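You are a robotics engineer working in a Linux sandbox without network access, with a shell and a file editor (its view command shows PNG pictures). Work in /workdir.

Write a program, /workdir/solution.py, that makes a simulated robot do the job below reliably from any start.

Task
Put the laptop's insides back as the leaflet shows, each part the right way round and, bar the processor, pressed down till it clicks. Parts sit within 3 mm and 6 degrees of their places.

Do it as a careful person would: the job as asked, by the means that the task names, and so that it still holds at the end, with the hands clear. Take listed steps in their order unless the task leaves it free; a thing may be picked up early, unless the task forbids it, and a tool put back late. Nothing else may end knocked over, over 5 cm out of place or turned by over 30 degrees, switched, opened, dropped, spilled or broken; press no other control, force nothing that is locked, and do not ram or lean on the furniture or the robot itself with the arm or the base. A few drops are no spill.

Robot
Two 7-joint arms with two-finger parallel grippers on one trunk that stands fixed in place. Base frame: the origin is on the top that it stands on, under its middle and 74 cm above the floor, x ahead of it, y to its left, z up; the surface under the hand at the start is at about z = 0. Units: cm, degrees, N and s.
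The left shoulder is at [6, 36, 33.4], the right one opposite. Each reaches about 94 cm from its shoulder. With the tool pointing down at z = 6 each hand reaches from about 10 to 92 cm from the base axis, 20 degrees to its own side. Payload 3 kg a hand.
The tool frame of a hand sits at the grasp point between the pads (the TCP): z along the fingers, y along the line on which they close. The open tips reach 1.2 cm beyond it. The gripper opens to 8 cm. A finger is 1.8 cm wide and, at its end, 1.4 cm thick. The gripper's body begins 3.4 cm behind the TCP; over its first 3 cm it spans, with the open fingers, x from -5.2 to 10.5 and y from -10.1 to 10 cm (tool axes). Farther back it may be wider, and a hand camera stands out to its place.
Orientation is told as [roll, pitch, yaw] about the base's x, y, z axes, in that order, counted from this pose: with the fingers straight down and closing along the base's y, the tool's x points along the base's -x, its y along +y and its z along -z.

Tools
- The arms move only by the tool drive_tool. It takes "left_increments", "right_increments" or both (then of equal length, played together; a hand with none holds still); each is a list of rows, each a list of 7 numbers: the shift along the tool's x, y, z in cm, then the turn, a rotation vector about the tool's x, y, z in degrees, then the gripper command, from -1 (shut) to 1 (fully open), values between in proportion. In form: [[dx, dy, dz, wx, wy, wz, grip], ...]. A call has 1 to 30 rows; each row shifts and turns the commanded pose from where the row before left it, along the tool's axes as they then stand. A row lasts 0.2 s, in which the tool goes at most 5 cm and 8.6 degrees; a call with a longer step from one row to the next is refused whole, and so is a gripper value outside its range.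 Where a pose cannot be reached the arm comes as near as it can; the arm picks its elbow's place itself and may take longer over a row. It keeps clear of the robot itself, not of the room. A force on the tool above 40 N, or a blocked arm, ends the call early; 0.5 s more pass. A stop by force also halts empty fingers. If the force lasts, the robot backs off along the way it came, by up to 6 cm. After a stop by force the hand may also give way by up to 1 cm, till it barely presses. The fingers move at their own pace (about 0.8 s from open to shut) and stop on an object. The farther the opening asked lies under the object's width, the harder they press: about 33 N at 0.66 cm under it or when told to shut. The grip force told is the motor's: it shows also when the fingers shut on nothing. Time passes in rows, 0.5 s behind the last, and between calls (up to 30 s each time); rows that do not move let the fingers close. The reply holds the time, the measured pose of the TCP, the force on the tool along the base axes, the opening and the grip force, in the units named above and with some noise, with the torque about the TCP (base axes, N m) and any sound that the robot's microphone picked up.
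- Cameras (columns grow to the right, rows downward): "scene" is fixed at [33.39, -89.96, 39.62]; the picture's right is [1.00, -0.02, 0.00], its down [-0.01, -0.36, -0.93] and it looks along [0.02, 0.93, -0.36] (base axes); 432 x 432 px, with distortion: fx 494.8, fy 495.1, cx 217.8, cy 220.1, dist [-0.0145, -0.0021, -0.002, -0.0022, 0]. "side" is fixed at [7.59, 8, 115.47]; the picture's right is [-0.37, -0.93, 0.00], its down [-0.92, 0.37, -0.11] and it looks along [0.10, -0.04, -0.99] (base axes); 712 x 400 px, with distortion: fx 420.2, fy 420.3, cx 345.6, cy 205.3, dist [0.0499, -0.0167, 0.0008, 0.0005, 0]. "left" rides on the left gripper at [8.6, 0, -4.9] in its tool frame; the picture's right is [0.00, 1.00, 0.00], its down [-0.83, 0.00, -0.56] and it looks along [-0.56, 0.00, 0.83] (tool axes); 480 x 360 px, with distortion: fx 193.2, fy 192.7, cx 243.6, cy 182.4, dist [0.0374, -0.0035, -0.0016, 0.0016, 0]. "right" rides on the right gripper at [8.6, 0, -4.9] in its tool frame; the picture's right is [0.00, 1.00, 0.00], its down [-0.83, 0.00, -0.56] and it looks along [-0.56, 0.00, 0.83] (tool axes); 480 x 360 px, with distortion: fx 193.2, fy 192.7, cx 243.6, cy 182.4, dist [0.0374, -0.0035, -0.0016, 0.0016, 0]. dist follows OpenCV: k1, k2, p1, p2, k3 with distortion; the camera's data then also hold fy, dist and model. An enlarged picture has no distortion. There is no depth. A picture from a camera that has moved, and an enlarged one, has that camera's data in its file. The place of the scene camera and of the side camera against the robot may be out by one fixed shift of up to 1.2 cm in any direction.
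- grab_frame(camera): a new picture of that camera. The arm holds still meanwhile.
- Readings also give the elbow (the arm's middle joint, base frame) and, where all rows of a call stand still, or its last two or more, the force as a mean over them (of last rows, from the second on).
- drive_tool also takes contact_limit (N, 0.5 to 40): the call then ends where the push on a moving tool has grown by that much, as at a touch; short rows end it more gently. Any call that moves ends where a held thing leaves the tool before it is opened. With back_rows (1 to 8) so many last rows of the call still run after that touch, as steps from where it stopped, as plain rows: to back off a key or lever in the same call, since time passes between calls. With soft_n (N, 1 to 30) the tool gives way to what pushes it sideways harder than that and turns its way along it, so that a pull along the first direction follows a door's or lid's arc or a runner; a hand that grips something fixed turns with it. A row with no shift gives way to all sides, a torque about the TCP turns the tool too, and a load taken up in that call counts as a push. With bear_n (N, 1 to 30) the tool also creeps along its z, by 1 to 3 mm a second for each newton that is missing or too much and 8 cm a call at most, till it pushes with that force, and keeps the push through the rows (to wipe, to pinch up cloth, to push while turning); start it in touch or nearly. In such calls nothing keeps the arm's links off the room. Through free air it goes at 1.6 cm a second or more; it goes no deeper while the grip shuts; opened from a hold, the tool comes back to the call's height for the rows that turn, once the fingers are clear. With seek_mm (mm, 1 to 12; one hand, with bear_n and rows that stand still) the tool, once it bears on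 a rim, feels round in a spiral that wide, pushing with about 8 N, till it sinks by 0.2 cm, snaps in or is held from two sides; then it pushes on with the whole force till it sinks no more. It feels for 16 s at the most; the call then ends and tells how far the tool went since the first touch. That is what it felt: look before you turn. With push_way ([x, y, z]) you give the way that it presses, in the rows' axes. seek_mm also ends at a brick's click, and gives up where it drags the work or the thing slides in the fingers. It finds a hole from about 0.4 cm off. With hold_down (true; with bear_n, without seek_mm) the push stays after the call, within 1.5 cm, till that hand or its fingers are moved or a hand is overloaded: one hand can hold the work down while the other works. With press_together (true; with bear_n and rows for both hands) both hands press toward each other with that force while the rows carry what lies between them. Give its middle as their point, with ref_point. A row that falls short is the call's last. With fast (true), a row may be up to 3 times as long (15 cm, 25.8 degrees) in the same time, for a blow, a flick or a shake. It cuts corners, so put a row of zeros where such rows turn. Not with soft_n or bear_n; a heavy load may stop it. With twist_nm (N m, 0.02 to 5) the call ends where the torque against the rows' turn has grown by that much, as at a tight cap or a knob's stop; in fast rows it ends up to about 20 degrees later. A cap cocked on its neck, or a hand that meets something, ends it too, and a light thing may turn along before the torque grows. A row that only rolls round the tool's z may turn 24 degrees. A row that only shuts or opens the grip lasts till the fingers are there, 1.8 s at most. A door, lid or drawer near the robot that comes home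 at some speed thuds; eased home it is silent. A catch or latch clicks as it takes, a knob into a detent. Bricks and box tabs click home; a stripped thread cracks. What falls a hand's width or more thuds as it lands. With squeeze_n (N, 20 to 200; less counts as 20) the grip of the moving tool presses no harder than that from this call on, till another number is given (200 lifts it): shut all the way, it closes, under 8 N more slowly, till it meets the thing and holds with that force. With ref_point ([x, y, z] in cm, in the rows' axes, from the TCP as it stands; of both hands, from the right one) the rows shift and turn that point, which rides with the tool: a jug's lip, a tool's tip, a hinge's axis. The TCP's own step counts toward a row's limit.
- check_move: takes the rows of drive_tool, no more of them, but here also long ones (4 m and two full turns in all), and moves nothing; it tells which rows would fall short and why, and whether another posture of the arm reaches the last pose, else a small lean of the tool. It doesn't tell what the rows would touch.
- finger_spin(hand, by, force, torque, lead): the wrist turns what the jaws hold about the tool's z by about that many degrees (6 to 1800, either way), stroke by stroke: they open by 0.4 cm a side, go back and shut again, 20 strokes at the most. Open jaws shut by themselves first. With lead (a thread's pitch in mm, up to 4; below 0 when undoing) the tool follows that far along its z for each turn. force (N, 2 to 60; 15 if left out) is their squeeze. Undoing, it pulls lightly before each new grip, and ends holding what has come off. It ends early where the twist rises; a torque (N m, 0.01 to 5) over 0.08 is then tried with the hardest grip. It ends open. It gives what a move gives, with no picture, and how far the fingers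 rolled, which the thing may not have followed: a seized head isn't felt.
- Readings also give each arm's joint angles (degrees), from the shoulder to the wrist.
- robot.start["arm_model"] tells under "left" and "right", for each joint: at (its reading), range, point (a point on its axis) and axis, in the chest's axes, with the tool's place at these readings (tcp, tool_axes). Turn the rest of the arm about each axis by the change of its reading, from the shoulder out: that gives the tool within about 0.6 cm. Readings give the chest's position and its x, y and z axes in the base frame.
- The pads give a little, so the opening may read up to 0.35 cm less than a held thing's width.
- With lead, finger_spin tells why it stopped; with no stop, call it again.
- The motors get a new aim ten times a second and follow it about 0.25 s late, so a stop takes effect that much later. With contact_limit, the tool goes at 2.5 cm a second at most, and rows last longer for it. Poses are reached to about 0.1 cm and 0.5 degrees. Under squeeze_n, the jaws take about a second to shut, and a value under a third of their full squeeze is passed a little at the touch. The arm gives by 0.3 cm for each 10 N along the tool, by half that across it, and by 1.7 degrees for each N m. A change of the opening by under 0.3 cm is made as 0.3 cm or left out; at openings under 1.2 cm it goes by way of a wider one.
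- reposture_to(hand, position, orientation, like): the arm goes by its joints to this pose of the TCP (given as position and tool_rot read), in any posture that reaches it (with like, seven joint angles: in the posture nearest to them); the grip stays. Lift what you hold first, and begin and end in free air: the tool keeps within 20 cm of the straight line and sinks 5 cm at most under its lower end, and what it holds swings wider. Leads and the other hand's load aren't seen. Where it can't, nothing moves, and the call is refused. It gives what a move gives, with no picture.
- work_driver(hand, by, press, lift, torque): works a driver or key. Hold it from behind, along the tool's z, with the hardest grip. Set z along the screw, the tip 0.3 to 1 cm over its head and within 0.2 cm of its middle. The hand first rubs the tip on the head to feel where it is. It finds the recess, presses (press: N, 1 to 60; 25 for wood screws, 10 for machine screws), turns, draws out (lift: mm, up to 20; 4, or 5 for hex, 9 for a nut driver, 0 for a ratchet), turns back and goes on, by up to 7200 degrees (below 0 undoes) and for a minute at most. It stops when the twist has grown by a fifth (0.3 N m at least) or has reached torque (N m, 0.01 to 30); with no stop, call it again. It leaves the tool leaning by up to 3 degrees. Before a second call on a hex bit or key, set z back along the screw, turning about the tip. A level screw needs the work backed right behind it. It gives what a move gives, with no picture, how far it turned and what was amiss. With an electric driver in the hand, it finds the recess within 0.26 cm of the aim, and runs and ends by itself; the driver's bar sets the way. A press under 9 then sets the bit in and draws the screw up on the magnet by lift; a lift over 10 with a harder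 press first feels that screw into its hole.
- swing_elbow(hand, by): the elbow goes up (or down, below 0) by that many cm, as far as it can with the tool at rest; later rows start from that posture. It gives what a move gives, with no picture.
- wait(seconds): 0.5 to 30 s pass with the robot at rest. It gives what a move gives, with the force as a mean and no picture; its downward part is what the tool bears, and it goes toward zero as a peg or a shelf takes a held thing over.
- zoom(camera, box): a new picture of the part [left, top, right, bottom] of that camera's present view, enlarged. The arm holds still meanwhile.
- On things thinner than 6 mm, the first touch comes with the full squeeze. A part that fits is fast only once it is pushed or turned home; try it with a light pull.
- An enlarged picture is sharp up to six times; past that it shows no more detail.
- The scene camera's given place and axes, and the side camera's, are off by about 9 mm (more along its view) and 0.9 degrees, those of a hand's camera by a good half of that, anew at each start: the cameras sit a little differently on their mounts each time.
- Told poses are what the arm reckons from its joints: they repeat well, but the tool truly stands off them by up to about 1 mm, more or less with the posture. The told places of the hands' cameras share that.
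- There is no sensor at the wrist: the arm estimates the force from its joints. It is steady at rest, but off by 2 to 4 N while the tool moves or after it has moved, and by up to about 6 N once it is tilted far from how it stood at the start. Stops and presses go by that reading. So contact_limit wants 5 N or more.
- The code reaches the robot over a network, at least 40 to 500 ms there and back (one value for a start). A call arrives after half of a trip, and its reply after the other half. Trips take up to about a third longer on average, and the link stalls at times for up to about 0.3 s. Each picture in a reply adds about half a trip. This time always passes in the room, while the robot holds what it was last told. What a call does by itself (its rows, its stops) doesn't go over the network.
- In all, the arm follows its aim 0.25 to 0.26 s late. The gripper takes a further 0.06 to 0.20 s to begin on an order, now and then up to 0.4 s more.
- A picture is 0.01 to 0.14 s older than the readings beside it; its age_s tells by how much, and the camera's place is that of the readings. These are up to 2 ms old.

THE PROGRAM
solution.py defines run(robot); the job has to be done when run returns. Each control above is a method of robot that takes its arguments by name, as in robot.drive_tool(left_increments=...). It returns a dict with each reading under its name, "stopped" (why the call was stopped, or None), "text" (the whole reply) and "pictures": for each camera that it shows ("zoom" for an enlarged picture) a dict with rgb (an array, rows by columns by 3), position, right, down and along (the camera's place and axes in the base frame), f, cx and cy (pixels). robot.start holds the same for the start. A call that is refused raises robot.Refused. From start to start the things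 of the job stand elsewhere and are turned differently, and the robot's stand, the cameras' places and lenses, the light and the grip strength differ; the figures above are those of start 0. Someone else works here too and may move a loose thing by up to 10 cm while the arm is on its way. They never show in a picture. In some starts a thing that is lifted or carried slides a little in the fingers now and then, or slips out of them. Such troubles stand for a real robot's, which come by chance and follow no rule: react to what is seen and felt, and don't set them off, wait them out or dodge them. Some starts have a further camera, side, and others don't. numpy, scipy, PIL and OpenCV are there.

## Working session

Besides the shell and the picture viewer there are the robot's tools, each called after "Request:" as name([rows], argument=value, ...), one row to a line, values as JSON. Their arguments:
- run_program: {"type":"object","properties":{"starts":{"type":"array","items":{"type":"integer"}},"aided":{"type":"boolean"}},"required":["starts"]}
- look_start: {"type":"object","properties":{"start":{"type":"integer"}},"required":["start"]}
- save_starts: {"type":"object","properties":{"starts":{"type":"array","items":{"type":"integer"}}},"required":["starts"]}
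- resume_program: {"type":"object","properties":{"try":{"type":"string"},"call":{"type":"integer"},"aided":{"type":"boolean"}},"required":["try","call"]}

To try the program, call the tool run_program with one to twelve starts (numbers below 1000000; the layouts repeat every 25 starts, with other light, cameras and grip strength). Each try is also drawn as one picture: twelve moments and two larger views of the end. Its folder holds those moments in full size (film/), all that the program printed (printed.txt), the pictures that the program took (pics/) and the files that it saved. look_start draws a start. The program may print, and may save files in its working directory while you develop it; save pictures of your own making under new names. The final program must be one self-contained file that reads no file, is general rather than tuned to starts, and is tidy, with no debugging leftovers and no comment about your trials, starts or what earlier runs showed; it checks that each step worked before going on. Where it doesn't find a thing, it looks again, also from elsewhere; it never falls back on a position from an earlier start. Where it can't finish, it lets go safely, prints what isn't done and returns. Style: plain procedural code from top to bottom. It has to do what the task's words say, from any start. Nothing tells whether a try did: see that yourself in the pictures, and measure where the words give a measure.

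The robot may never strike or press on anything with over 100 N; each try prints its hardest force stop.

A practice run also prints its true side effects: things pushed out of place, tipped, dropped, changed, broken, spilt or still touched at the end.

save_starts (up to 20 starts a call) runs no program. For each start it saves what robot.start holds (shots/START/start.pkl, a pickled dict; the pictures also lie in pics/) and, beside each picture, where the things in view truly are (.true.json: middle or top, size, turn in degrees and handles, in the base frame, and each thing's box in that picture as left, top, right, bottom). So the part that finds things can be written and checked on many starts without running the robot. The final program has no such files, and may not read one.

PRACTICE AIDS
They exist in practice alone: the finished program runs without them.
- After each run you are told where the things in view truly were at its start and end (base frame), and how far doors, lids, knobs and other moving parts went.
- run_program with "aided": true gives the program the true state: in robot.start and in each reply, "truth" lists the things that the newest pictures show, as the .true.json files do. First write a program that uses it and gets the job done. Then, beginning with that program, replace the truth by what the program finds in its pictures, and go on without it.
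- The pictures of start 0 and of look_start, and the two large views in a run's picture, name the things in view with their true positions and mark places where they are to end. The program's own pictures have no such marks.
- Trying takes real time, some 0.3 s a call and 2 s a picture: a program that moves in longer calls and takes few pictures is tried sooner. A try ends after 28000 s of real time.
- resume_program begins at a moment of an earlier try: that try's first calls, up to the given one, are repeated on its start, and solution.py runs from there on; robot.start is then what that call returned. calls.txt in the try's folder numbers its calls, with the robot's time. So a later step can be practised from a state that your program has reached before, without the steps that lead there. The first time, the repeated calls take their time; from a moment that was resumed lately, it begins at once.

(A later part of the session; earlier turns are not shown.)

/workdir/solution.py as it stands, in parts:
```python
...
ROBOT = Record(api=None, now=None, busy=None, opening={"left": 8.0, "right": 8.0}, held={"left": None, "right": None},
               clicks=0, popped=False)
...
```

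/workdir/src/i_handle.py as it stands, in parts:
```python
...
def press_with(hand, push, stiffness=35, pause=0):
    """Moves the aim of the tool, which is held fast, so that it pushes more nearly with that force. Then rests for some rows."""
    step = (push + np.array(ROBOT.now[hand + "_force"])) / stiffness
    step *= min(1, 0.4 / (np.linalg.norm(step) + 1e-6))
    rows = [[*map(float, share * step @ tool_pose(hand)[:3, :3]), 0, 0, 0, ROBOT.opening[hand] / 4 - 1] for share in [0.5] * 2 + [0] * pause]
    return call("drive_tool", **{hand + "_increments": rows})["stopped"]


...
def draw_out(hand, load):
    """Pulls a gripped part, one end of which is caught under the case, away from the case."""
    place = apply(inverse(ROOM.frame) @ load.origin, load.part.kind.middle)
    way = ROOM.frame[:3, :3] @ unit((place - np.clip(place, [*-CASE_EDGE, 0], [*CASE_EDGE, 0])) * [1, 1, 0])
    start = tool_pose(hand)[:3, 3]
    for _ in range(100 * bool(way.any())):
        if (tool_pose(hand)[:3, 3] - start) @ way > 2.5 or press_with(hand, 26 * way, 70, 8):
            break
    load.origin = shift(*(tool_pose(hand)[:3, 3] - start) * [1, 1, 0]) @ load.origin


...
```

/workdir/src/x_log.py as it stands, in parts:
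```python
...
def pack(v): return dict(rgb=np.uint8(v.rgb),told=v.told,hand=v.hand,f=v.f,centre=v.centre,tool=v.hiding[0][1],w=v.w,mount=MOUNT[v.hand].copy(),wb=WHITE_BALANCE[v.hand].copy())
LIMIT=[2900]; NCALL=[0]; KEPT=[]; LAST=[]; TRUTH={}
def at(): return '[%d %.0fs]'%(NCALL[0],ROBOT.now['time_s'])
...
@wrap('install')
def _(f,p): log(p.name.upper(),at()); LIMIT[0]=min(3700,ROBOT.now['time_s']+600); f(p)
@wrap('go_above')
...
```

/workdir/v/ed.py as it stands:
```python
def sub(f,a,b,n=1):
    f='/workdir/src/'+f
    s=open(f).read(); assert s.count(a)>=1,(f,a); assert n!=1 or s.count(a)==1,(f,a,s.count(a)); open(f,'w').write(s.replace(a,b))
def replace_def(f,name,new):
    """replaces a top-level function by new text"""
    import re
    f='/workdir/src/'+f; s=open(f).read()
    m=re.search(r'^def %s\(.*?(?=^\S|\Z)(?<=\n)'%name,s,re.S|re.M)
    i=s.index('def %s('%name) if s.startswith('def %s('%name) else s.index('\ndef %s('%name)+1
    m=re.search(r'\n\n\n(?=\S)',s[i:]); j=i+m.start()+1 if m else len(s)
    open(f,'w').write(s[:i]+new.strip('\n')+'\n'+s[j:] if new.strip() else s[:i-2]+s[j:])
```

```bash
cd /workdir && export OMP_NUM_THREADS=1 OPENBLAS_NUM_THREADS=1; cat v/ex.py; python3 v/ex.py 033_start219 examine board 860; cat src/b_models.py; ls shots/19 runs/033_start219
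```

```text
# python3 v/ex.py RUN tag name from_call [count]  -> /tmp/a.png
exec(open('/workdir/v/dev.py').read())
def stream(run):
    fh=open('/workdir/runs/%s/kept.pkl'%run,'rb')
    while True:
        try: yield pickle.load(fh)
        except Exception: return
def setup(run):
    leaf=None
    for tag,name,n,pose,views in stream(run):
        if tag=='case': ROOM.case[name]=pose
        if tag=='leaflet': leaf=pose; break
    furnish(nudged(ROOM.case["left"], difference(ROOM.case["right"], ROOM.case["left"]) / 2),leaf); ROOM.parts=[new_part(k,s) for k in KINDS for s in k.seats]; ROBOT.busy='right'
if __name__=='__main__':
    run,tag0,name0,n0=sys.argv[1:5]; cnt=int(sys.argv[5]) if len(sys.argv)>5 else 3; ims=[]; k=0
    for tag,name,n,pose,views in stream(run):
        if tag==tag0 and name0 in name and n>=int(n0) and k<cnt:
            k+=1
            for d in views:
                v=use_view(d); body=shape(LEAFLET) if tag=='leaflet' else kind(name).body
                im=overlay(body,pose,v,1.0) if pose is not None else np.ascontiguousarray(v.rgb[::-1,::-1,::-1])
                cv2.putText(im,'%d'%n,(5,20),0,0.7,(0,0,255),2); ims.append(im)
    tile(ims,3 if len(ims)!=4 else 2,'/tmp/a.png')
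# ---------------------------------------------------------------- the laptop

BLACK, PAD, GREY, WHITE, STEEL = (50, 50, 48), (70, 70, 68), (125, 128, 127), (215, 213, 195), (175, 175, 170)
GREEN, TEAL, NAVY, BLUE, RED = (45, 115, 65), (25, 100, 125), (35, 80, 150), (20, 115, 180), (175, 55, 45)
FINS, HOLE, CHROME, PINK, PAPER = (120, 65, 30), (95, 95, 85), (215, 215, 210), (200, 145, 150), (205, 200, 185)
GOLD, YELLOW, ORANGE, COPPER, CREAM = (215, 175, 60), (195, 160, 30), (215, 150, 45), (195, 115, 55), (200, 190, 155)


def rounded(width, depth, radius):
    return [(sx * (width / 2 - radius * (1 - np.cos(a))), sy * (depth / 2 - radius * (1 - np.sin(a))))
            for sx in (-1, 1) for sy in (-1, 1) for a in np.radians([0, 30, 60, 90])]


def seat(x, y, width, depth, floor, top, guide_top, colour):
    """A raised pad with a pair of guides at each corner."""
    solids = [slab(x, y, width - 0.06, depth - 0.06, floor, top, colour)]
    along_x, along_y = min(0.6, width / 4), min(0.6, depth / 4)
    for sx in (-1, 1):
        for sy in (-1, 1):
            solids += [slab(x + sx * (width - along_x) / 2, y + sy * (depth / 2 + 0.16), along_x, 0.18, floor, guide_top, None),
                       slab(x + sx * (width / 2 + 0.16), y + sy * (depth - along_y) / 2, 0.18, along_y, floor, guide_top, None)]
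    return solids


PROCESSOR = [slab(0, 0, 3.5, 3.5, 0.08, 0.3, GREEN), slab(0, 0, 1.25, 1.58, 0.3, 0.39, STEEL),
             prism([(-1.72, -1.72), (-0.55, -1.72), (-1.72, -0.55)], 0.3, 0.31, GOLD), slab(0, 0, 3.2, 3.2, 0, 0.08, None)]
FAN = [prism(rounded(5.6, 5.6, 0.4), 0, 1.1, BLACK), box(-2.5, 2.5, 2.04, 2.75, 1.1, 1.11, ORANGE),
       disc(0, -0.3, 1.0, 1.1, 1.11, WHITE)]
DRIVE = [slab(0, 0, 7.8, 5.4, 0, 0.8, STEEL), box(-3.2, 2, -2, 2, 0.8, 0.82, WHITE),
         box(3.3, 3.91, -1.8, 1.8, 0.8, 0.82, BLACK)]
BATTERY = [slab(0, 0, 15, 5.4, 0, 0.9, BLACK), box(-5.83, -3.2, 1.72, 2.7, 0.9, 0.93, WHITE)]
SPEAKER = [slab(0, 0, 1.72, 4.74, 0, 1.1, BLACK), slab(0, 0, 1.2, 2.6, 1.1, 1.12, STEEL),
           disc(0, 1.9, 0.32, 1.1, 1.15, BLUE), disc(0, -1.9, 0.32, 1.1, 1.15, BLUE)]
HINGE = [slab(0, 0, 3.2, 1.4, 0, 0.45, CHROME), rod((-1.2, 0, 0.8), (1.2, 0, 0.8), 0.45, CHROME)]
JACK = [slab(0, 0, 1.6, 1.4, 0, 1.2, YELLOW), box(0.3, 0.81, -0.71, 0.71, 1.1, 1.23, BLACK),
        rod((0.8, 0, 0.6), (0.81, 0, 0.6), 0.33, BLACK)]
PORTS = [slab(0, 0, 2.8, 4.0, 0.15, 0.32, RED), box(0, 1.4, 0.25, 1.65, 0.32, 1.0, STEEL),
         box(0, 1.4, -1.65, -0.25, 0.32, 1.0, STEEL), box(-1.15, -0.65, -0.8, 0.8, 0.32, 0.55, WHITE),
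         slab(0, 0, 2.4, 3.6, 0, 0.15, None)]
MEMORY = [slab(0, 0, 6.8, 3.0, 0, 0.3, GREEN), box(-3.18, 3.18, -1.46, -1.1, 0.3, 0.31, GOLD),
          *[slab(x, 0.3, 1.22, 1.7, 0.3, 0.4, BLACK) for x in (-2.4, -0.8, 0.8, 2.4)]]
RADIO = [slab(0, 0, 3.0, 2.7, 0, 0.32, NAVY), box(-1.28, 1.28, -1.32, -0.97, 0.32, 0.33, GOLD),
         box(-1.1, 1.1, -0.5, 0.87, 0.32, 0.42, STEEL)]
COIN = [disc(0, 0, 1.0, 0, 0.32, CHROME), disc(0, 0, 0.7, 0.32, 0.33, WHITE)]
SINK = [slab(0, 0, 6.2, 3.0, 0, 0.22, STEEL), slab(0, 0, 2.55, 2.55, 0.22, 1.12, COPPER),
        rod((-1.3, 0.9, 0.65), (-3.95, 0.9, 0.65), 0.3, COPPER), rod((-3.85, 0.9, 0.65), (-6.05, -0.22, 0.65), 0.3, COPPER),
        rod((-5.95, -0.22, 0.65), (-11.0, -0.22, 0.65), 0.3, COPPER), box(-11.17, -6.58, -0.94, 0.5, -1.25, 0.4, FINS),
        disc(-2.5, 0, 0.26, 0.22, 0.23, HOLE), disc(2.5, 0, 0.26, 0.22, 0.23, HOLE)]
BOARD = [slab(0, 0, 17, 10.5, 0, 0.13, TEAL), slab(-0.44, 1.23, 1.38, 2.97, 0.13, 1.31, STEEL),
         *[disc(-4.84 + x, 1.63, 0.17, 0.13, 1.75, GOLD) for x in (-2.5, 2.5)],
         *seat(-4.84, 1.63, 3.5, 3.5, 0.13, 0.52, 0.8, CREAM), *seat(4.57, 2.93, 6.8, 3.0, 0.13, 0.52, 0.8, PAD),
         *seat(4.57, -2.67, 6.8, 3.0, 0.13, 0.52, 0.8, PAD), *seat(-6.03, -3.48, 3.0, 2.7, 0.13, 0.52, 0.8, PAD),
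         *seat(-1.26, -3.57, 2.0, 2.0, 0.13, 0.52, 0.8, PAD)]
CASE = [slab(0, 0, 34.4, 23.9, 0, 0.92, BLUE), prism(rounded(32, 22, 1.0), 0.92, 1.2, GREY),
        *[slab(0, side * 10.89, 30, 0.22, 1.2, 1.7, GREY) for side in (-1, 1)],
        *[slab(side * 15.89, 0, 0.22, 20, 1.2, 1.7, GREY) for side in (-1, 1)],
        *[slab(x, y, 0.9, 0.9, 1.2, 1.7, None) for x in (-15.5, 15.5) for y in (-10.5, 10.5)],
        *[disc(x, y, 0.3, 0.92, 1.02, STEEL) for x in (-16.6, 16.6) for y in (-11.38, 11.38)],
        *[slab(x, -2.7, 1.4, 1.8, 0.92, 1.9, STEEL) for x in (-16.37, 16.37)],
        *[disc(x, y, radius, 1.2, top, GOLD) for x, y in ((-6.41, 9.33), (9.35, 4.83), (1.77, 0.14))
          for radius, top in ((0.42, 1.5), (0.18, 2.1))],
        *[slab(1.45 + x, 4.75 + y, 0.8, 0.8, 1.2, 1.5, GREY) for x, y in ((-7.5, -4.5), (7.5, -4.5), (0, 0), (7.5, 4.5))],
        *seat(-12.6, 9.37, 3.2, 1.4, 1.2, 1.28, 1.68, PAD), *seat(13.15, 9.37, 3.2, 1.4, 1.2, 1.28, 1.68, PAD),
        *seat(-12.2, 2.0, 5.6, 5.6, 1.2, 1.28, 1.68, PAD), *seat(14.55, 5.58, 1.6, 1.4, 1.2, 1.28, 1.68, PAD),
        *seat(13.95, 0.78, 2.8, 4.0, 1.2, 1.28, 1.68, PAD), *seat(-14.28, -6.78, 1.8, 4.8, 1.2, 1.28, 1.68, PAD),
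        *seat(14.28, -6.78, 1.8, 4.8, 1.2, 1.28, 1.68, PAD), *seat(-8.12, -6.28, 7.8, 5.4, 1.2, 1.28, 1.68, PAD),
        *seat(4.47, -6.28, 15, 5.4, 1.2, 1.28, 1.68, PAD)]
CASE_EDGE, TRAY_EDGE = np.array([16.0, 11.0]), np.array([17.2, 11.95])
MATS = [slab(-30.8, 0.5, 24, 29.5, 0, 0.2, PINK), slab(30.8, 0.5, 24, 29.5, 0, 0.2, PINK),
        slab(-23.5, -1.3, 4.4, 2.3, 0.2, 1.6, PINK),
        *[slab(x, y, width, depth, 0.2, 0.8, PINK) for x, y, width, depth in (
            (-29.5, 9.4, 14.4, 8.5), (-38.6, -1.35, 1.1, 1.1), (-33.65, -10.55, 6.4, 4.8), (-23.5, -10.55, 5, 5),
            (28, 10.95, 14.4, 4.75), (21.5, 2.5, 1.15, 4.2), (26.75, 2.5, 1.15, 4.2), (33, 2.5, 1.1, 2.65),
            (38, 2.5, 1.1, 2.65), (22.2, -5.1, 2.9, 2.9), (28.95, -5.1, 2.45, 2.15), (35.5, -5.1, 2.25, 3.4),
            (41, -5.1, 1.35, 1.35), (23.9, -11.85, 6.2, 2.4), (34.1, -11.85, 6.2, 2.4))]]
LEAFLET = [(np.r_[box(-21, 21, 0, 0.35, 0, 0.2, None)[0], box(-21, 21, 15, 15.35, 25.3, 25.5, None)[0]], PAPER),
           box(-21, 21, 0.3, 19.8, 0, 0.25, PAPER)]
SURROUNDINGS = [joined(box(52.5, 85, 18, 38, 0, 0.4, None), box(52.5, 85, 33, 38, 25, 26, None)),  # the other kit
                box(48.6, 85, -14.3, -6.5, 0, 2.4, None), box(53.3, 85, 9.3, 16, 0, 2.4, None), box(59, 85, -7, 10, 0, 4, None),
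                box(-100, 100, 36, 60, 0, 150, None)]  # wall
ROBOT_BODY = [*[disc(6, y, 7.6, 0, 45, None) for y in (-36, 36)], *[box(-10, 7.5, y - 9.6, y + 9.6, 0, 2, None) for y in (-36, 36)],
              *[box(-10, 5, y - 8, y + 8, 0, 14, None) for y in (-36, 36)], box(-10, 7, -6.5, 6.5, 0, 12, None), disc(0, 0, 5, 0, 120, None)]
runs/033_start219:
calls.txt
film
film.png
kept.pkl
log.txt
pics
printed.txt
solution.py

shots/19:
pics
start.pkl
```

View /tmp/a.png

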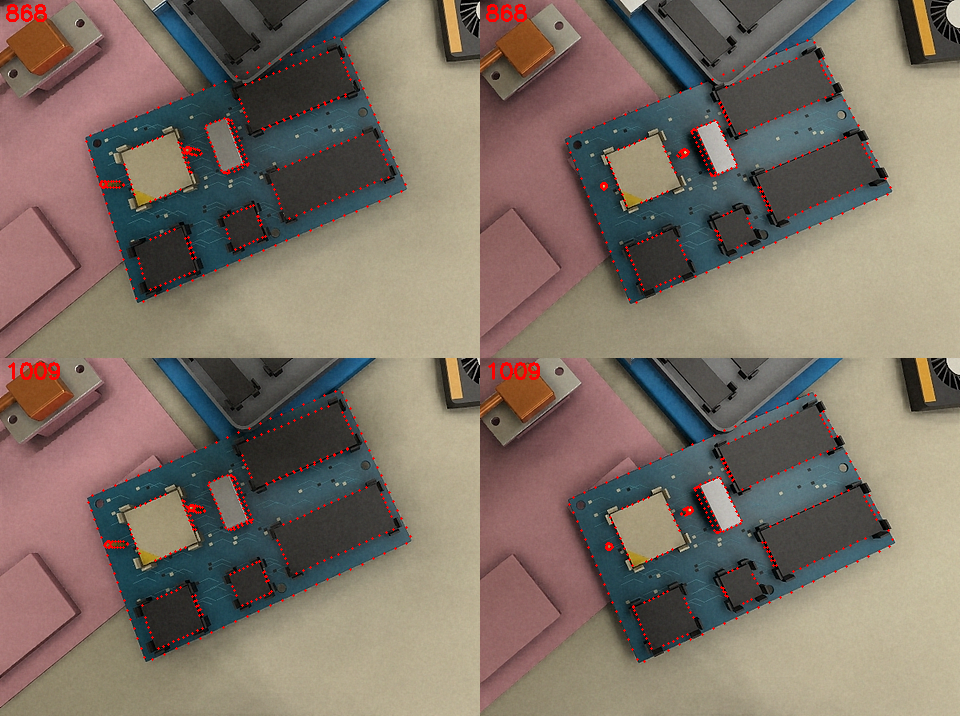

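```bash
cd /workdir && python3 - <<'E'
import sys
sys.path.insert(0,'v')
from ed import *
sub('i_handle.py','for _ in range(100 * bool(way.any())):','for _ in range(200 * bool(way.any())):')
sub('i_handle.py','press_with(hand, 26 * way, 70, 8)','press_with(hand, 28 * way, 70, 8)')
sub('x_log.py','LIMIT=[2900]','LIMIT=[3900]')
sub('x_log.py',"min(3700,ROBOT.now['time_s']+600)","min(4900,ROBOT.now['time_s']+800)")
E
v/build log && rm -rf old/src_0810 && cp -r src old/src_0810 && wc -l solution.py && df -h /workdir | tail -1 && free -m
```

```text
2184 solution.py
/dev/vda        252G  7.6G   74G  10% /
               total        used        free      shared  buff/cache   available
Mem:            3984         391        3453          13         385        3593
Swap:              0           0           0
```

Request:
run_program(starts=[301,303,305,308,309,315,319,320,310,322])

```text
start 301: the program ran to its end; ended at 2382 s after 1235 calls; force stops 2, the hardest at 47 N; side effects: none; picture: runs/035_start301/film.png
truly, at the start (base frame, cm): processor middle [37.9, -2.5, 1.1], turned 0.0 degrees; main board middle [33.4, 46.8, 1.0], turned -178.0 degrees; cooling fan middle [19.5, 30.6, 0.7], turned -35.0 degrees; hard drive middle [34.5, 31.7, 0.6], turned -69.0 degrees; flat battery middle [53.6, -29.0, 1.0], turned 21.0 degrees; speaker middle [38.9, -22.5, 1.4], turned -90.0 degrees; speaker middle [40.9, -29.3, 0.8], turned -90.0 degrees; lid hinge middle [23.0, -17.3, 1.2], turned 7.0 degrees; lid hinge middle [19.5, -44.6, 0.6], turned -171.0 degrees; power jack middle [46.7, 17.4, 0.9], turned 85.0 degrees; port board middle [31.4, -36.5, 1.3], turned -90.0 degrees; memory stick middle [24.6, -25.0, 1.0], turned -90.0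 degrees; memory stick middle [24.6, -36.0, 1.0], turned -88.0 degrees; radio card middle [37.7, -33.6, 1.0], turned -104.0 degrees; coin cell middle [35.4, -40.5, 0.4], turned -88.0 degrees; heat sink middle [15.0, 7.4, 0.9], turned -133.0 degrees
truly, at the end (base frame, cm): processor middle [46.6, -0.4, 1.1], turned 0.0 degrees; main board middle [33.4, 46.8, 1.0], turned -178.0 degrees; cooling fan middle [19.5, 30.6, 0.7], turned -35.0 degrees; hard drive middle [34.5, 31.7, 0.6], turned -69.0 degrees; flat battery middle [53.6, -29.0, 1.0], turned 21.0 degrees; speaker middle [38.9, -22.5, 1.4], turned -90.0 degrees; speaker middle [40.9, -29.3, 0.8], turned -90.0 degrees; lid hinge middle [23.0, -17.3, 1.2], turned 7.0 degrees; lid hinge middle [19.5, -44.6, 0.6], turned -171.0 degrees; power jack middle [46.7, 17.4, 0.9], turned 85.0 degrees; port board middle [31.4, -36.5, 1.3], turned -90.0 degrees; memory stick middle [24.6, -25.0, 1.0], turned -90.0 degrees; memory stick middle [24.6, -36.0, 1.0], turned -88.0 degrees; radio card middle [37.7, -33.6, 1.0], turned -104.0 degrees; coin cell middle [35.4, -40.5, 0.4], turned -88.0 degrees; heat sink middle [15.0, 7.4, 0.9], turned -133.0 degrees
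CRASH

start 303: the program ran to its end; ended at 1680 s after 841 calls; force stops 0; side effects: none; picture: runs/035_start303/film.png
truly, at the start (base frame, cm): processor middle [41.5, -10.5, 1.1], turned 5.0 degrees; main board middle [50.6, 16.9, 1.7], turned 14.0 degrees; cooling fan middle [17.0, -20.4, 0.6], turned 120.0 degrees; hard drive middle [20.4, -6.9, 0.9], turned -59.0 degrees; flat battery middle [51.0, -51.1, 1.0], turned -88.0 degrees; speaker middle [38.9, -37.5, 1.4], turned -90.0 degrees; speaker middle [39.7, -42.6, 1.4], turned -86.0 degrees; lid hinge middle [43.8, -49.8, 1.2], turned 166.0 degrees; lid hinge middle [17.6, -50.1, 0.6], turned -137.0 degrees; power jack middle [17.1, 16.2, 0.6], turned -128.0 degrees; port board middle [30.6, -51.5, 1.3], turned -89.0 degrees; memory stick middle [24.6, -40.0, 1.0], turned -90.0 degrees; memory stick middle [24.6, -50.2, 1.0], turned -90.0 degrees; radio card middle [38.1, -49.0, 1.0], turned -106.0 degrees; coin cell middle [31.6, -56.1, 0.9], turned -84.0 degrees; heat sink middle [16.2, 5.9, 0.9], turned -54.0 degrees
truly, at the end (base frame, cm): processor middle [46.6, -11.7, 1.1], turned 0.0 degrees; main board middle [50.6, 16.9, 1.7], turned 14.0 degrees; cooling fan middle [17.0, -20.4, 0.6], turned 120.0 degrees; hard drive middle [20.4, -6.9, 0.9], turned -59.0 degrees; flat battery middle [51.0, -51.1, 1.0], turned -88.0 degrees; speaker middle [38.9, -37.5, 1.4], turned -90.0 degrees; speaker middle [39.7, -42.6, 1.4], turned -86.0 degrees; lid hinge middle [43.8, -49.8, 1.2], turned 166.0 degrees; lid hinge middle [17.6, -50.1, 0.6], turned -137.0 degrees; power jack middle [17.1, 16.2, 0.6], turned -128.0 degrees; port board middle [30.6, -51.5, 1.3],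 turned -89.0 degrees; memory stick middle [24.6, -40.0, 1.0], turned -90.0 degrees; memory stick middle [24.6, -50.2, 1.0], turned -90.0 degrees; radio card middle [38.1, -49.0, 1.0], turned -106.0 degrees; coin cell middle [31.6, -56.1, 0.9], turned -84.0 degrees; heat sink middle [16.2, 5.9, 0.9], turned -54.0 degrees
CRASH

start 305: the program ran to its end; ended at 3903 s after 1719 calls; force stops 2, the hardest at 41 N; side effects: lap processor is still touched; picture: runs/035_start305/film.png
truly, at the start (base frame, cm): processor middle [34.4, -19.4, 1.1], turned 171.0 degrees; main board middle [45.9, 23.5, 1.7], turned -90.0 degrees; cooling fan middle [38.2, 36.9, 0.7], turned 86.0 degrees; hard drive middle [27.9, 36.4, 0.6], turned 63.0 degrees; flat battery middle [53.6, -40.2, 0.9], turned 98.0 degrees; speaker middle [40.5, -29.2, 0.8], turned -91.0 degrees; speaker middle [38.9, -32.7, 1.4], turned -90.0 degrees; lid hinge middle [35.0, -51.6, 0.6], turned -10.0 degrees; lid hinge middle [7.7, -23.7, 0.6], turned 24.0 degrees; power jack middle [54.8, 22.2, 0.6], turned -36.0 degrees; port board middle [37.8, -39.1, 1.3], turned -106.0 degrees; memory stick middle [24.6, -30.0, 1.0], turned -90.0 degrees; memory stick middle [24.6, -40.2, 1.0], turned -90.0 degrees; radio card middle [31.3, -35.1, 1.0], turned -98.0 degrees; coin cell middle [41.3, -47.2, 0.4], turned -83.0 degrees; heat sink middle [20.0, 5.2, 1.4], turned -73.0 degrees
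truly, at the end (base frame, cm): processor middle [48.0, -12.2, 1.1], turned 165.0 degrees; main board middle [45.9, 23.5, 1.7], turned -90.0 degrees; cooling fan middle [38.2, 36.9, 0.7], turned 86.0 degrees; hard drive middle [27.9, 36.4, 0.6], turned 63.0 degrees; flat battery middle [53.6, -40.2, 0.9], turned 98.0 degrees; speaker middle [40.5, -29.2, 0.8], turned -91.0 degrees; speaker middle [38.9, -32.7, 1.4], turned -90.0 degrees; lid hinge middle [35.0, -51.6, 0.6], turned -10.0 degrees; lid hinge middle [7.7, -23.7, 0.6], turned 24.0 degrees; power jack middle [54.8, 22.2, 0.6], turned -36.0 degrees; port board middle [37.8, -39.1, 1.3], turned -106.0 degrees; memory stick middle [24.6, -30.0, 1.0], turned -90.0 degrees; memory stick middle [24.6, -40.2, 1.0], turned -90.0 degrees; radio card middle [31.3, -35.1, 1.0], turned -98.0 degrees; coin cell middle [41.3, -47.2, 0.4], turned -83.0 degrees; heat sink middle [20.0, 5.2, 1.4], turned -73.0 degrees
CRASH

start 308: the program ran to its end; ended at 4588 s after 2178 calls; force stops 4, the hardest at 41 N; side effects: none; picture: runs/035_start308/film.png
truly, at the start (base frame, cm): processor middle [34.5, -11.6, 1.1], turned 153.0 degrees; main board middle [55.4, 32.3, 1.4], turned 122.0 degrees; cooling fan middle [18.1, 6.5, 0.6], turned -82.0 degrees; hard drive middle [20.3, 28.9, 0.9], turned 62.0 degrees; flat battery middle [47.4, -29.0, 1.3], turned -90.0 degrees; speaker middle [38.9, -22.5, 1.4], turned -90.0 degrees; speaker middle [38.9, -26.3, 1.1], turned -96.0 degrees; lid hinge middle [23.2, -14.5, 1.2], turned 156.0 degrees; lid hinge middle [58.5, -36.3, 0.6], turned -117.0 degrees; power jack middle [49.5, 16.7, 0.6], turned -178.0 degrees; port board middle [38.6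, -32.0, 0.7], turned -90.0 degrees; memory stick middle [24.5, -25.3, 1.0], turned -90.0 degrees; memory stick middle [24.6, -34.8, 1.0], turned -92.0 degrees; radio card middle [31.4, -30.0, 1.0], turned -90.0 degrees; coin cell middle [36.5, -41.8, 0.4], turned -97.0 degrees; heat sink middle [40.6, 30.1, 1.2], turned 84.0 degrees
truly, at the end (base frame, cm): processor middle [42.7, 2.3, 2.3], turned -90.0 degrees; main board middle [41.2, -2.5, 2.4], turned -90.0 degrees; cooling fan middle [38.4, 11.2, 1.9], turned -90.0 degrees; hard drive middle [30.1, 7.1, 1.8], turned -90.0 degrees; flat battery middle [30.1, -5.5, 1.8], turned -90.0 degrees; speaker middle [29.6, 13.3, 1.9], turned -90.0 degrees; speaker middle [29.6, -15.3, 1.9], turned -90.0 degrees; lid hinge middle [45.8, 11.6, 2.0], turned 90.0 degrees; lid hinge middle [45.8, -14.2, 2.0], turned 90.0 degrees; power jack middle [42.0, -15.6, 2.0], turned -90.0 degrees; port board middle [37.2, -15.0, 1.9], turned -90.0 degrees; memory stick middle [38.4, -7.1, 2.3], turned -90.0 degrees; memory stick middle [44.0, -7.1, 2.3], turned -90.0 degrees; radio card middle [37.7, 3.5, 2.3], turned -89.0 degrees; coin cell middle [37.6, -1.3, 2.3], turned -48.0 degrees; heat sink middle [42.8, 6.4, 2.5], turned -90.0 degrees
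All parts are in place.

start 309: the program ran to its end; ended at 2375 s after 1568 calls; force stops 4, the hardest at 40 N; side effects: none; picture: runs/035_start309/film.png
truly, at the start (base frame, cm): processor middle [41.8, 11.4, 1.1], turned -125.0 degrees; main board middle [45.9, 33.5, 1.7], turned -90.0 degrees; cooling fan middle [21.8, 34.6, 1.1], turned 158.0 degrees; hard drive middle [44.1, 52.3, 0.4], turned -131.0 degrees; flat battery middle [51.2, -36.0, 0.7], turned -118.0 degrees; speaker middle [40.0, -18.9, 1.1], turned -90.0 degrees; speaker middle [38.9, -22.7, 1.4], turned -90.0 degrees; lid hinge middle [41.0, -46.2, 0.6], turned -173.0 degrees; lid hinge middle [34.5, -15.0, 0.8], turned -92.0 degrees; power jack middle [31.1, 51.0, 0.6], turned -22.0 degrees; port board middle [36.2, -30.1, 1.0], turned -75.0 degrees; memory stick middle [24.6, -20.0, 1.0], turned -90.0 degrees; memory stick middle [24.6, -30.2, 1.0], turned -90.0 degrees; radio card middle [31.4, -25.0, 1.0], turned -90.0 degrees; coin cell middle [27.7, -37.1, 0.4], turned -108.0 degrees; heat sink middle [26.4, 14.0, 1.3], turned -11.0 degrees
truly, at the end (base frame, cm): processor middle [42.7, 7.4, 2.3], turned -90.0 degrees; main board middle [41.1, 2.5, 2.4], turned -90.0 degrees; cooling fan middle [38.4, 16.2, 1.9], turned -90.0 degrees; hard drive middle [30.1, 12.1, 1.8], turned -90.0 degrees; flat battery middle [30.1, -0.5, 1.8], turned -90.0 degrees; speaker middle [29.6, 18.3, 1.9], turned -90.0 degrees; speaker middle [29.6, -10.3, 1.9], turned -90.0 degrees; lid hinge middle [45.8, -9.2, 2.0], turned 90.0 degrees; lid hinge middle [45.8, 16.6, 2.0], turned -90.0 degrees; power jack middle [42.0, -10.6, 2.0], turned -90.0 degrees;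 port board middle [37.2, -10.0, 1.9], turned -90.0 degrees; memory stick middle [44.1, -2.1, 2.3], turned -90.0 degrees; memory stick middle [38.5, -2.1, 2.3], turned -90.0 degrees; radio card middle [37.6, 8.5, 2.3], turned -90.0 degrees; coin cell middle [37.5, 3.7, 2.3], turned 1.0 degrees; heat sink middle [42.8, 11.5, 2.5], turned -90.0 degrees
All parts are in place.

start 315: the program ran to its end; ended at 2574 s after 1514 calls; force stops 5, the hardest at 40 N; side effects: none; picture: runs/035_start315/film.png
truly, at the start (base frame, cm): processor middle [34.5, -4.7, 1.1], turned -131.0 degrees; main board middle [45.5, 40.5, 1.7], turned -56.0 degrees; cooling fan middle [22.4, 28.0, 1.2], turned -71.0 degrees; hard drive middle [20.2, 13.2, 0.4], turned -98.0 degrees; flat battery middle [53.0, -32.3, 0.9], turned -149.0 degrees; speaker middle [38.9, -17.5, 1.4], turned -90.0 degrees; speaker middle [40.2, -20.9, 0.8], turned -92.0 degrees; lid hinge middle [50.9, -22.1, 0.8], turned -87.0 degrees; lid hinge middle [9.3, -20.6, 0.6], turned 16.0 degrees; power jack middle [30.8, 39.8, 0.8], turned -77.0 degrees; port board middle [38.1, -28.0, 1.2], turned -116.0 degrees; memory stick middle [24.6, -20.0, 1.0], turned -90.0 degrees; memory stick middle [24.6, -30.2, 1.0], turned -90.0 degrees; radio card middle [31.4, -25.0, 1.0], turned -90.0 degrees; coin cell middle [32.8, -35.6, 0.4], turned -82.0 degrees; heat sink middle [24.0, 40.7, 1.3], turned -67.0 degrees
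truly, at the end (base frame, cm): processor middle [42.7, 7.3, 2.3], turned -90.0 degrees; main board middle [41.2, 2.5, 2.4], turned -90.0 degrees; cooling fan middle [15.1, 31.0, 0.6], turned -74.0 degrees; hard drive middle [20.2, 13.2, 0.4], turned -98.0 degrees; flat battery middle [53.0, -32.3, 0.9], turned -149.0 degrees; speaker middle [38.9, -17.5, 1.4], turned -90.0 degrees; speaker middle [40.2, -20.9, 0.8], turned -92.0 degrees; lid hinge middle [50.9, -22.1, 0.8], turned -87.0 degrees; lid hinge middle [9.3, -20.6, 0.6], turned 16.0 degrees; power jack middle [30.8, 39.8, 0.8], turned -77.0 degrees; port board middle [38.1, -28.0, 1.2], turned -116.0 degrees; memory stick middle [24.6, -20.0, 1.0], turned -90.0 degrees; memory stick middle [24.6, -30.2, 1.0], turned -90.0 degrees; radio card middle [31.4, -25.0, 1.0], turned -90.0 degrees; coin cell middle [32.8, -35.6, 0.4], turned -82.0 degrees; heat sink middle [24.0, 40.7, 1.3], turned -67.0 degrees
Stopped: the cooling fan is not in place; the last hitch was that there is no way to grip the cooling fan
Not done: cooling fan, heat sink, coin cell, radio card, memory stick, memory stick, lid hinge, lid hinge, port board, power jack, speaker, speaker, flat battery, hard drive

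start 319: the program ran to its end; ended at 2059 s after 1022 calls; force stops 2, the hardest at 40 N; side effects: lap board is still touched; picture: runs/035_start319/film.png
truly, at the start (base frame, cm): processor middle [40.3, -0.9, 1.1], turned 61.0 degrees; main board middle [21.9, 22.7, 2.0], turned -107.0 degrees; cooling fan middle [19.5, 4.7, 0.6], turned -34.0 degrees; hard drive middle [44.3, 27.0, 1.2], turned -23.0 degrees; flat battery middle [12.5, -13.1, 0.5], turned 110.0 degrees; speaker middle [38.9, -17.5, 1.4], turned -90.0 degrees; speaker middle [38.4, -20.9, 1.0], turned -96.0 degrees; lid hinge middle [36.1, -43.3, 0.6], turned 116.0 degrees; lid hinge middle [45.7, -33.1, 0.8], turned 47.0 degrees; power jack middle [20.9, 49.3, 0.6], turned -10.0 degrees; port board middle [38.7, -27.0, 1.0], turned -72.0 degrees; memory stick middle [24.6, -20.0, 1.0], turned -90.0 degrees; memory stick middle [24.6, -30.2, 1.0], turned -90.0 degrees; radio card middle [31.4, -25.0, 1.0], turned -90.0 degrees; coin cell middle [35.2, -36.5, 0.4], turned -103.0 degrees; heat sink middle [35.1, 31.6, 1.4], turned -90.0 degrees
truly, at the end (base frame, cm): processor middle [49.9, -0.8, 0.8], turned 69.0 degrees; main board middle [19.8, 23.7, 2.1], turned -105.0 degrees; cooling fan middle [19.5, 4.7, 0.6], turned -34.0 degrees; hard drive middle [44.3, 27.0, 1.2], turned -23.0 degrees; flat battery middle [12.5, -13.1, 0.5], turned 110.0 degrees; speaker middle [38.9, -17.5, 1.4], turned -90.0 degrees; speaker middle [38.4, -20.9, 1.0], turned -96.0 degrees; lid hinge middle [36.1, -43.3, 0.6], turned 116.0 degrees; lid hinge middle [45.7, -33.1, 0.8], turned 47.0 degrees; power jack middle [20.9, 49.3, 0.6], turned -10.0 degrees; port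 board middle [38.7, -27.0, 1.0], turned -72.0 degrees; memory stick middle [24.6, -20.0, 1.0], turned -90.0 degrees; memory stick middle [24.6, -30.2, 1.0], turned -90.0 degrees; radio card middle [31.4, -25.0, 1.0], turned -90.0 degrees; coin cell middle [35.2, -36.5, 0.4], turned -103.0 degrees; heat sink middle [35.1, 31.6, 1.4], turned -90.0 degrees
CRASH

start 320: the program ran to its end; ended at 3069 s after 1566 calls; force stops 4, the hardest at 44 N; side effects: none; picture: runs/035_start320/film.png
truly, at the start (base frame, cm): processor middle [34.1, -17.0, 1.1], turned -78.0 degrees; main board middle [45.9, 13.5, 1.7], turned -90.0 degrees; cooling fan middle [34.3, 32.8, 0.6], turned -64.0 degrees; hard drive middle [22.4, 27.8, 0.6], turned -10.0 degrees; flat battery middle [56.1, -46.5, 0.6], turned -58.0 degrees; speaker middle [37.8, -37.6, 1.4], turned -90.0 degrees; speaker middle [40.8, -41.1, 0.8], turned -89.0 degrees; lid hinge middle [11.2, -54.9, 0.6], turned 11.0 degrees; lid hinge middle [27.8, -46.4, 0.8], turned 55.0 degrees; power jack middle [50.0, -2.6, 0.6], turned 32.0 degrees; port board middle [31.4, -51.5, 1.3], turned -90.0 degrees; memory stick middle [24.6, -40.0, 1.0], turned -90.0 degrees; memory stick middle [24.6, -50.2, 1.0], turned -90.0 degrees; radio card middle [33.1, -44.9, 0.8], turned -85.0 degrees; coin cell middle [42.9, -55.3, 0.4], turned -114.0 degrees; heat sink middle [21.7, -3.0, 1.5], turned 26.0 degrees
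truly, at the end (base frame, cm): processor middle [46.4, -16.8, 1.1], turned -90.0 degrees; main board middle [45.9, 13.5, 1.7], turned -90.0 degrees; cooling fan middle [34.3, 32.8, 0.6], turned -64.0 degrees; hard drive middle [22.4, 27.8, 0.6], turned -10.0 degrees; flat battery middle [56.1, -46.5, 0.6], turned -58.0 degrees; speaker middle [37.8, -37.6, 1.4], turned -90.0 degrees; speaker middle [40.8, -41.1, 0.8], turned -89.0 degrees; lid hinge middle [11.2, -54.9, 0.6], turned 11.0 degrees; lid hinge middle [27.8, -46.4, 0.8], turned 55.0 degrees; power jack middle [50.0, -2.6, 0.6], turned 32.0 degrees; port board middle [31.4, -51.5, 1.3], turned -90.0 degrees; memory stick middle [24.6, -40.0, 1.0], turned -90.0 degrees; memory stick middle [24.6, -50.2, 1.0], turned -90.0 degrees; radio card middle [33.1, -44.9, 0.8], turned -85.0 degrees; coin cell middle [42.9, -55.3, 0.4], turned -114.0 degrees; heat sink middle [21.7, -3.0, 1.5], turned 26.0 degrees
CRASH

start 310: the program ran to its end; ended at 1360 s after 1071 calls; force stops 1, the hardest at 40 N; side effects: none; picture: runs/035_start310/film.png
truly, at the start (base frame, cm): processor middle [18.0, -5.2, 0.2], turned 147.0 degrees; main board middle [47.9, 42.7, 1.5], turned 10.0 degrees; cooling fan middle [15.6, 19.6, 0.6], turned 45.0 degrees; hard drive middle [30.8, 35.1, 1.0], turned 103.0 degrees; flat battery middle [52.6, -29.2, 1.0], turned -74.0 degrees; speaker middle [39.3, -19.1, 1.1], turned -84.0 degrees; speaker middle [40.3, -22.7, 1.4], turned -91.0 degrees; lid hinge middle [3.0, -12.5, 0.6], turned 122.0 degrees; lid hinge middle [28.8, -14.7, 1.2], turned 81.0 degrees; power jack middle [31.3, 22.3, 0.9], turned 82.0 degrees; port board middle [31.4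, -31.5, 1.3], turned -90.0 degrees; memory stick middle [24.6, -20.0, 1.0], turned -90.0 degrees; memory stick middle [24.6, -30.2, 1.0], turned -90.0 degrees; radio card middle [31.4, -23.9, 1.0], turned -92.0 degrees; coin cell middle [39.5, -36.0, 0.4], turned -105.0 degrees; heat sink middle [18.0, 6.7, 1.2], turned 8.0 degrees
truly, at the end (base frame, cm): processor middle [42.7, 7.3, 2.3], turned -90.0 degrees; main board middle [41.2, 2.5, 2.4], turned -90.0 degrees; cooling fan middle [38.4, 16.2, 1.9], turned -90.0 degrees; hard drive middle [30.8, 35.1, 1.0], turned 103.0 degrees; flat battery middle [52.6, -29.2, 1.0], turned -74.0 degrees; speaker middle [39.3, -19.1, 1.1], turned -84.0 degrees; speaker middle [40.3, -22.7, 1.4], turned -91.0 degrees; lid hinge middle [45.8, -9.2, 2.0], turned -90.0 degrees; lid hinge middle [45.8, 16.6, 2.0], turned -90.0 degrees; power jack middle [46.8, 43.8, 0.8], turned -88.0 degrees; port board middle [37.2, -10.0, 1.9], turned -90.0 degrees; memory stick middle [38.4, -2.1, 2.3], turned -90.0 degrees; memory stick middle [44.0, -2.1, 2.3], turned -90.0 degrees; radio card middle [37.7, 8.5, 2.3], turned -90.0 degrees; coin cell middle [37.6, 3.7, 2.3], turned 37.0 degrees; heat sink middle [42.8, 11.4, 2.5], turned -90.0 degrees
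Stopped: the power jack was not found
Not done: power jack, speaker, speaker, flat battery, hard drive

start 322: the program ran to its end; ended at 1454 s after 1012 calls; force stops 1, the hardest at 40 N; side effects: none; picture: runs/035_start322/film.png
truly, at the start (base frame, cm): processor middle [19.5, -11.6, 0.2], turned 2.0 degrees; main board middle [51.6, 20.1, 1.6], turned -128.0 degrees; cooling fan middle [9.7, -8.9, 0.6], turned 63.0 degrees; hard drive middle [29.3, 19.1, 1.1], turned 30.0 degrees; flat battery middle [52.9, -54.3, 0.6], turned -149.0 degrees; speaker middle [39.3, -37.5, 1.4], turned -92.0 degrees; speaker middle [40.5, -44.2, 0.8], turned -90.0 degrees; lid hinge middle [55.7, -41.1, 0.6], turned 119.0 degrees; lid hinge middle [28.6, -40.8, 0.8], turned 111.0 degrees; power jack middle [51.8, -7.2, 0.6], turned 162.0 degrees; port board middle [31.8, -51.5, 1.3], turned -86.0 degrees; memory stick middle [24.6, -40.0, 1.0], turned -90.0 degrees; memory stick middle [24.6, -50.2, 1.0], turned -90.0 degrees; radio card middle [31.4, -45.0, 1.0], turned -90.0 degrees; coin cell middle [27.6, -56.5, 0.4], turned -111.0 degrees; heat sink middle [13.0, 18.9, 0.9], turned 138.0 degrees
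truly, at the end (base frame, cm): processor middle [42.8, -12.7, 2.3], turned -90.0 degrees; main board middle [41.2, -17.5, 2.4], turned -90.0 degrees; cooling fan middle [38.4, -3.8, 1.9], turned -90.0 degrees; hard drive middle [30.1, -7.9, 1.8], turned -90.0 degrees; flat battery middle [30.1, -20.5, 1.8], turned -90.0 degrees; speaker middle [29.6, -1.7, 1.9], turned -90.0 degrees; speaker middle [29.6, -30.3, 1.9], turned -90.0 degrees; lid hinge middle [45.8, -3.4, 2.0], turned -90.0 degrees; lid hinge middle [45.8, -29.2, 2.0], turned 90.0 degrees; power jack middle [42.0, -30.6, 2.0], turned -92.0 degrees; port board middle [37.2, -30.0, 1.9], turned -90.0 degrees; memory stick middle [38.5, -22.1, 2.3], turned -90.0 degrees; memory stick middle [44.1, -22.1, 2.3], turned -90.0 degrees; radio card middle [37.6, -11.5, 2.3], turned -90.0 degrees; coin cell middle [37.6, -16.3, 2.3], turned -1.0 degrees; heat sink middle [42.8, -8.5, 2.5], turned -91.0 degrees
All parts are in place.
```

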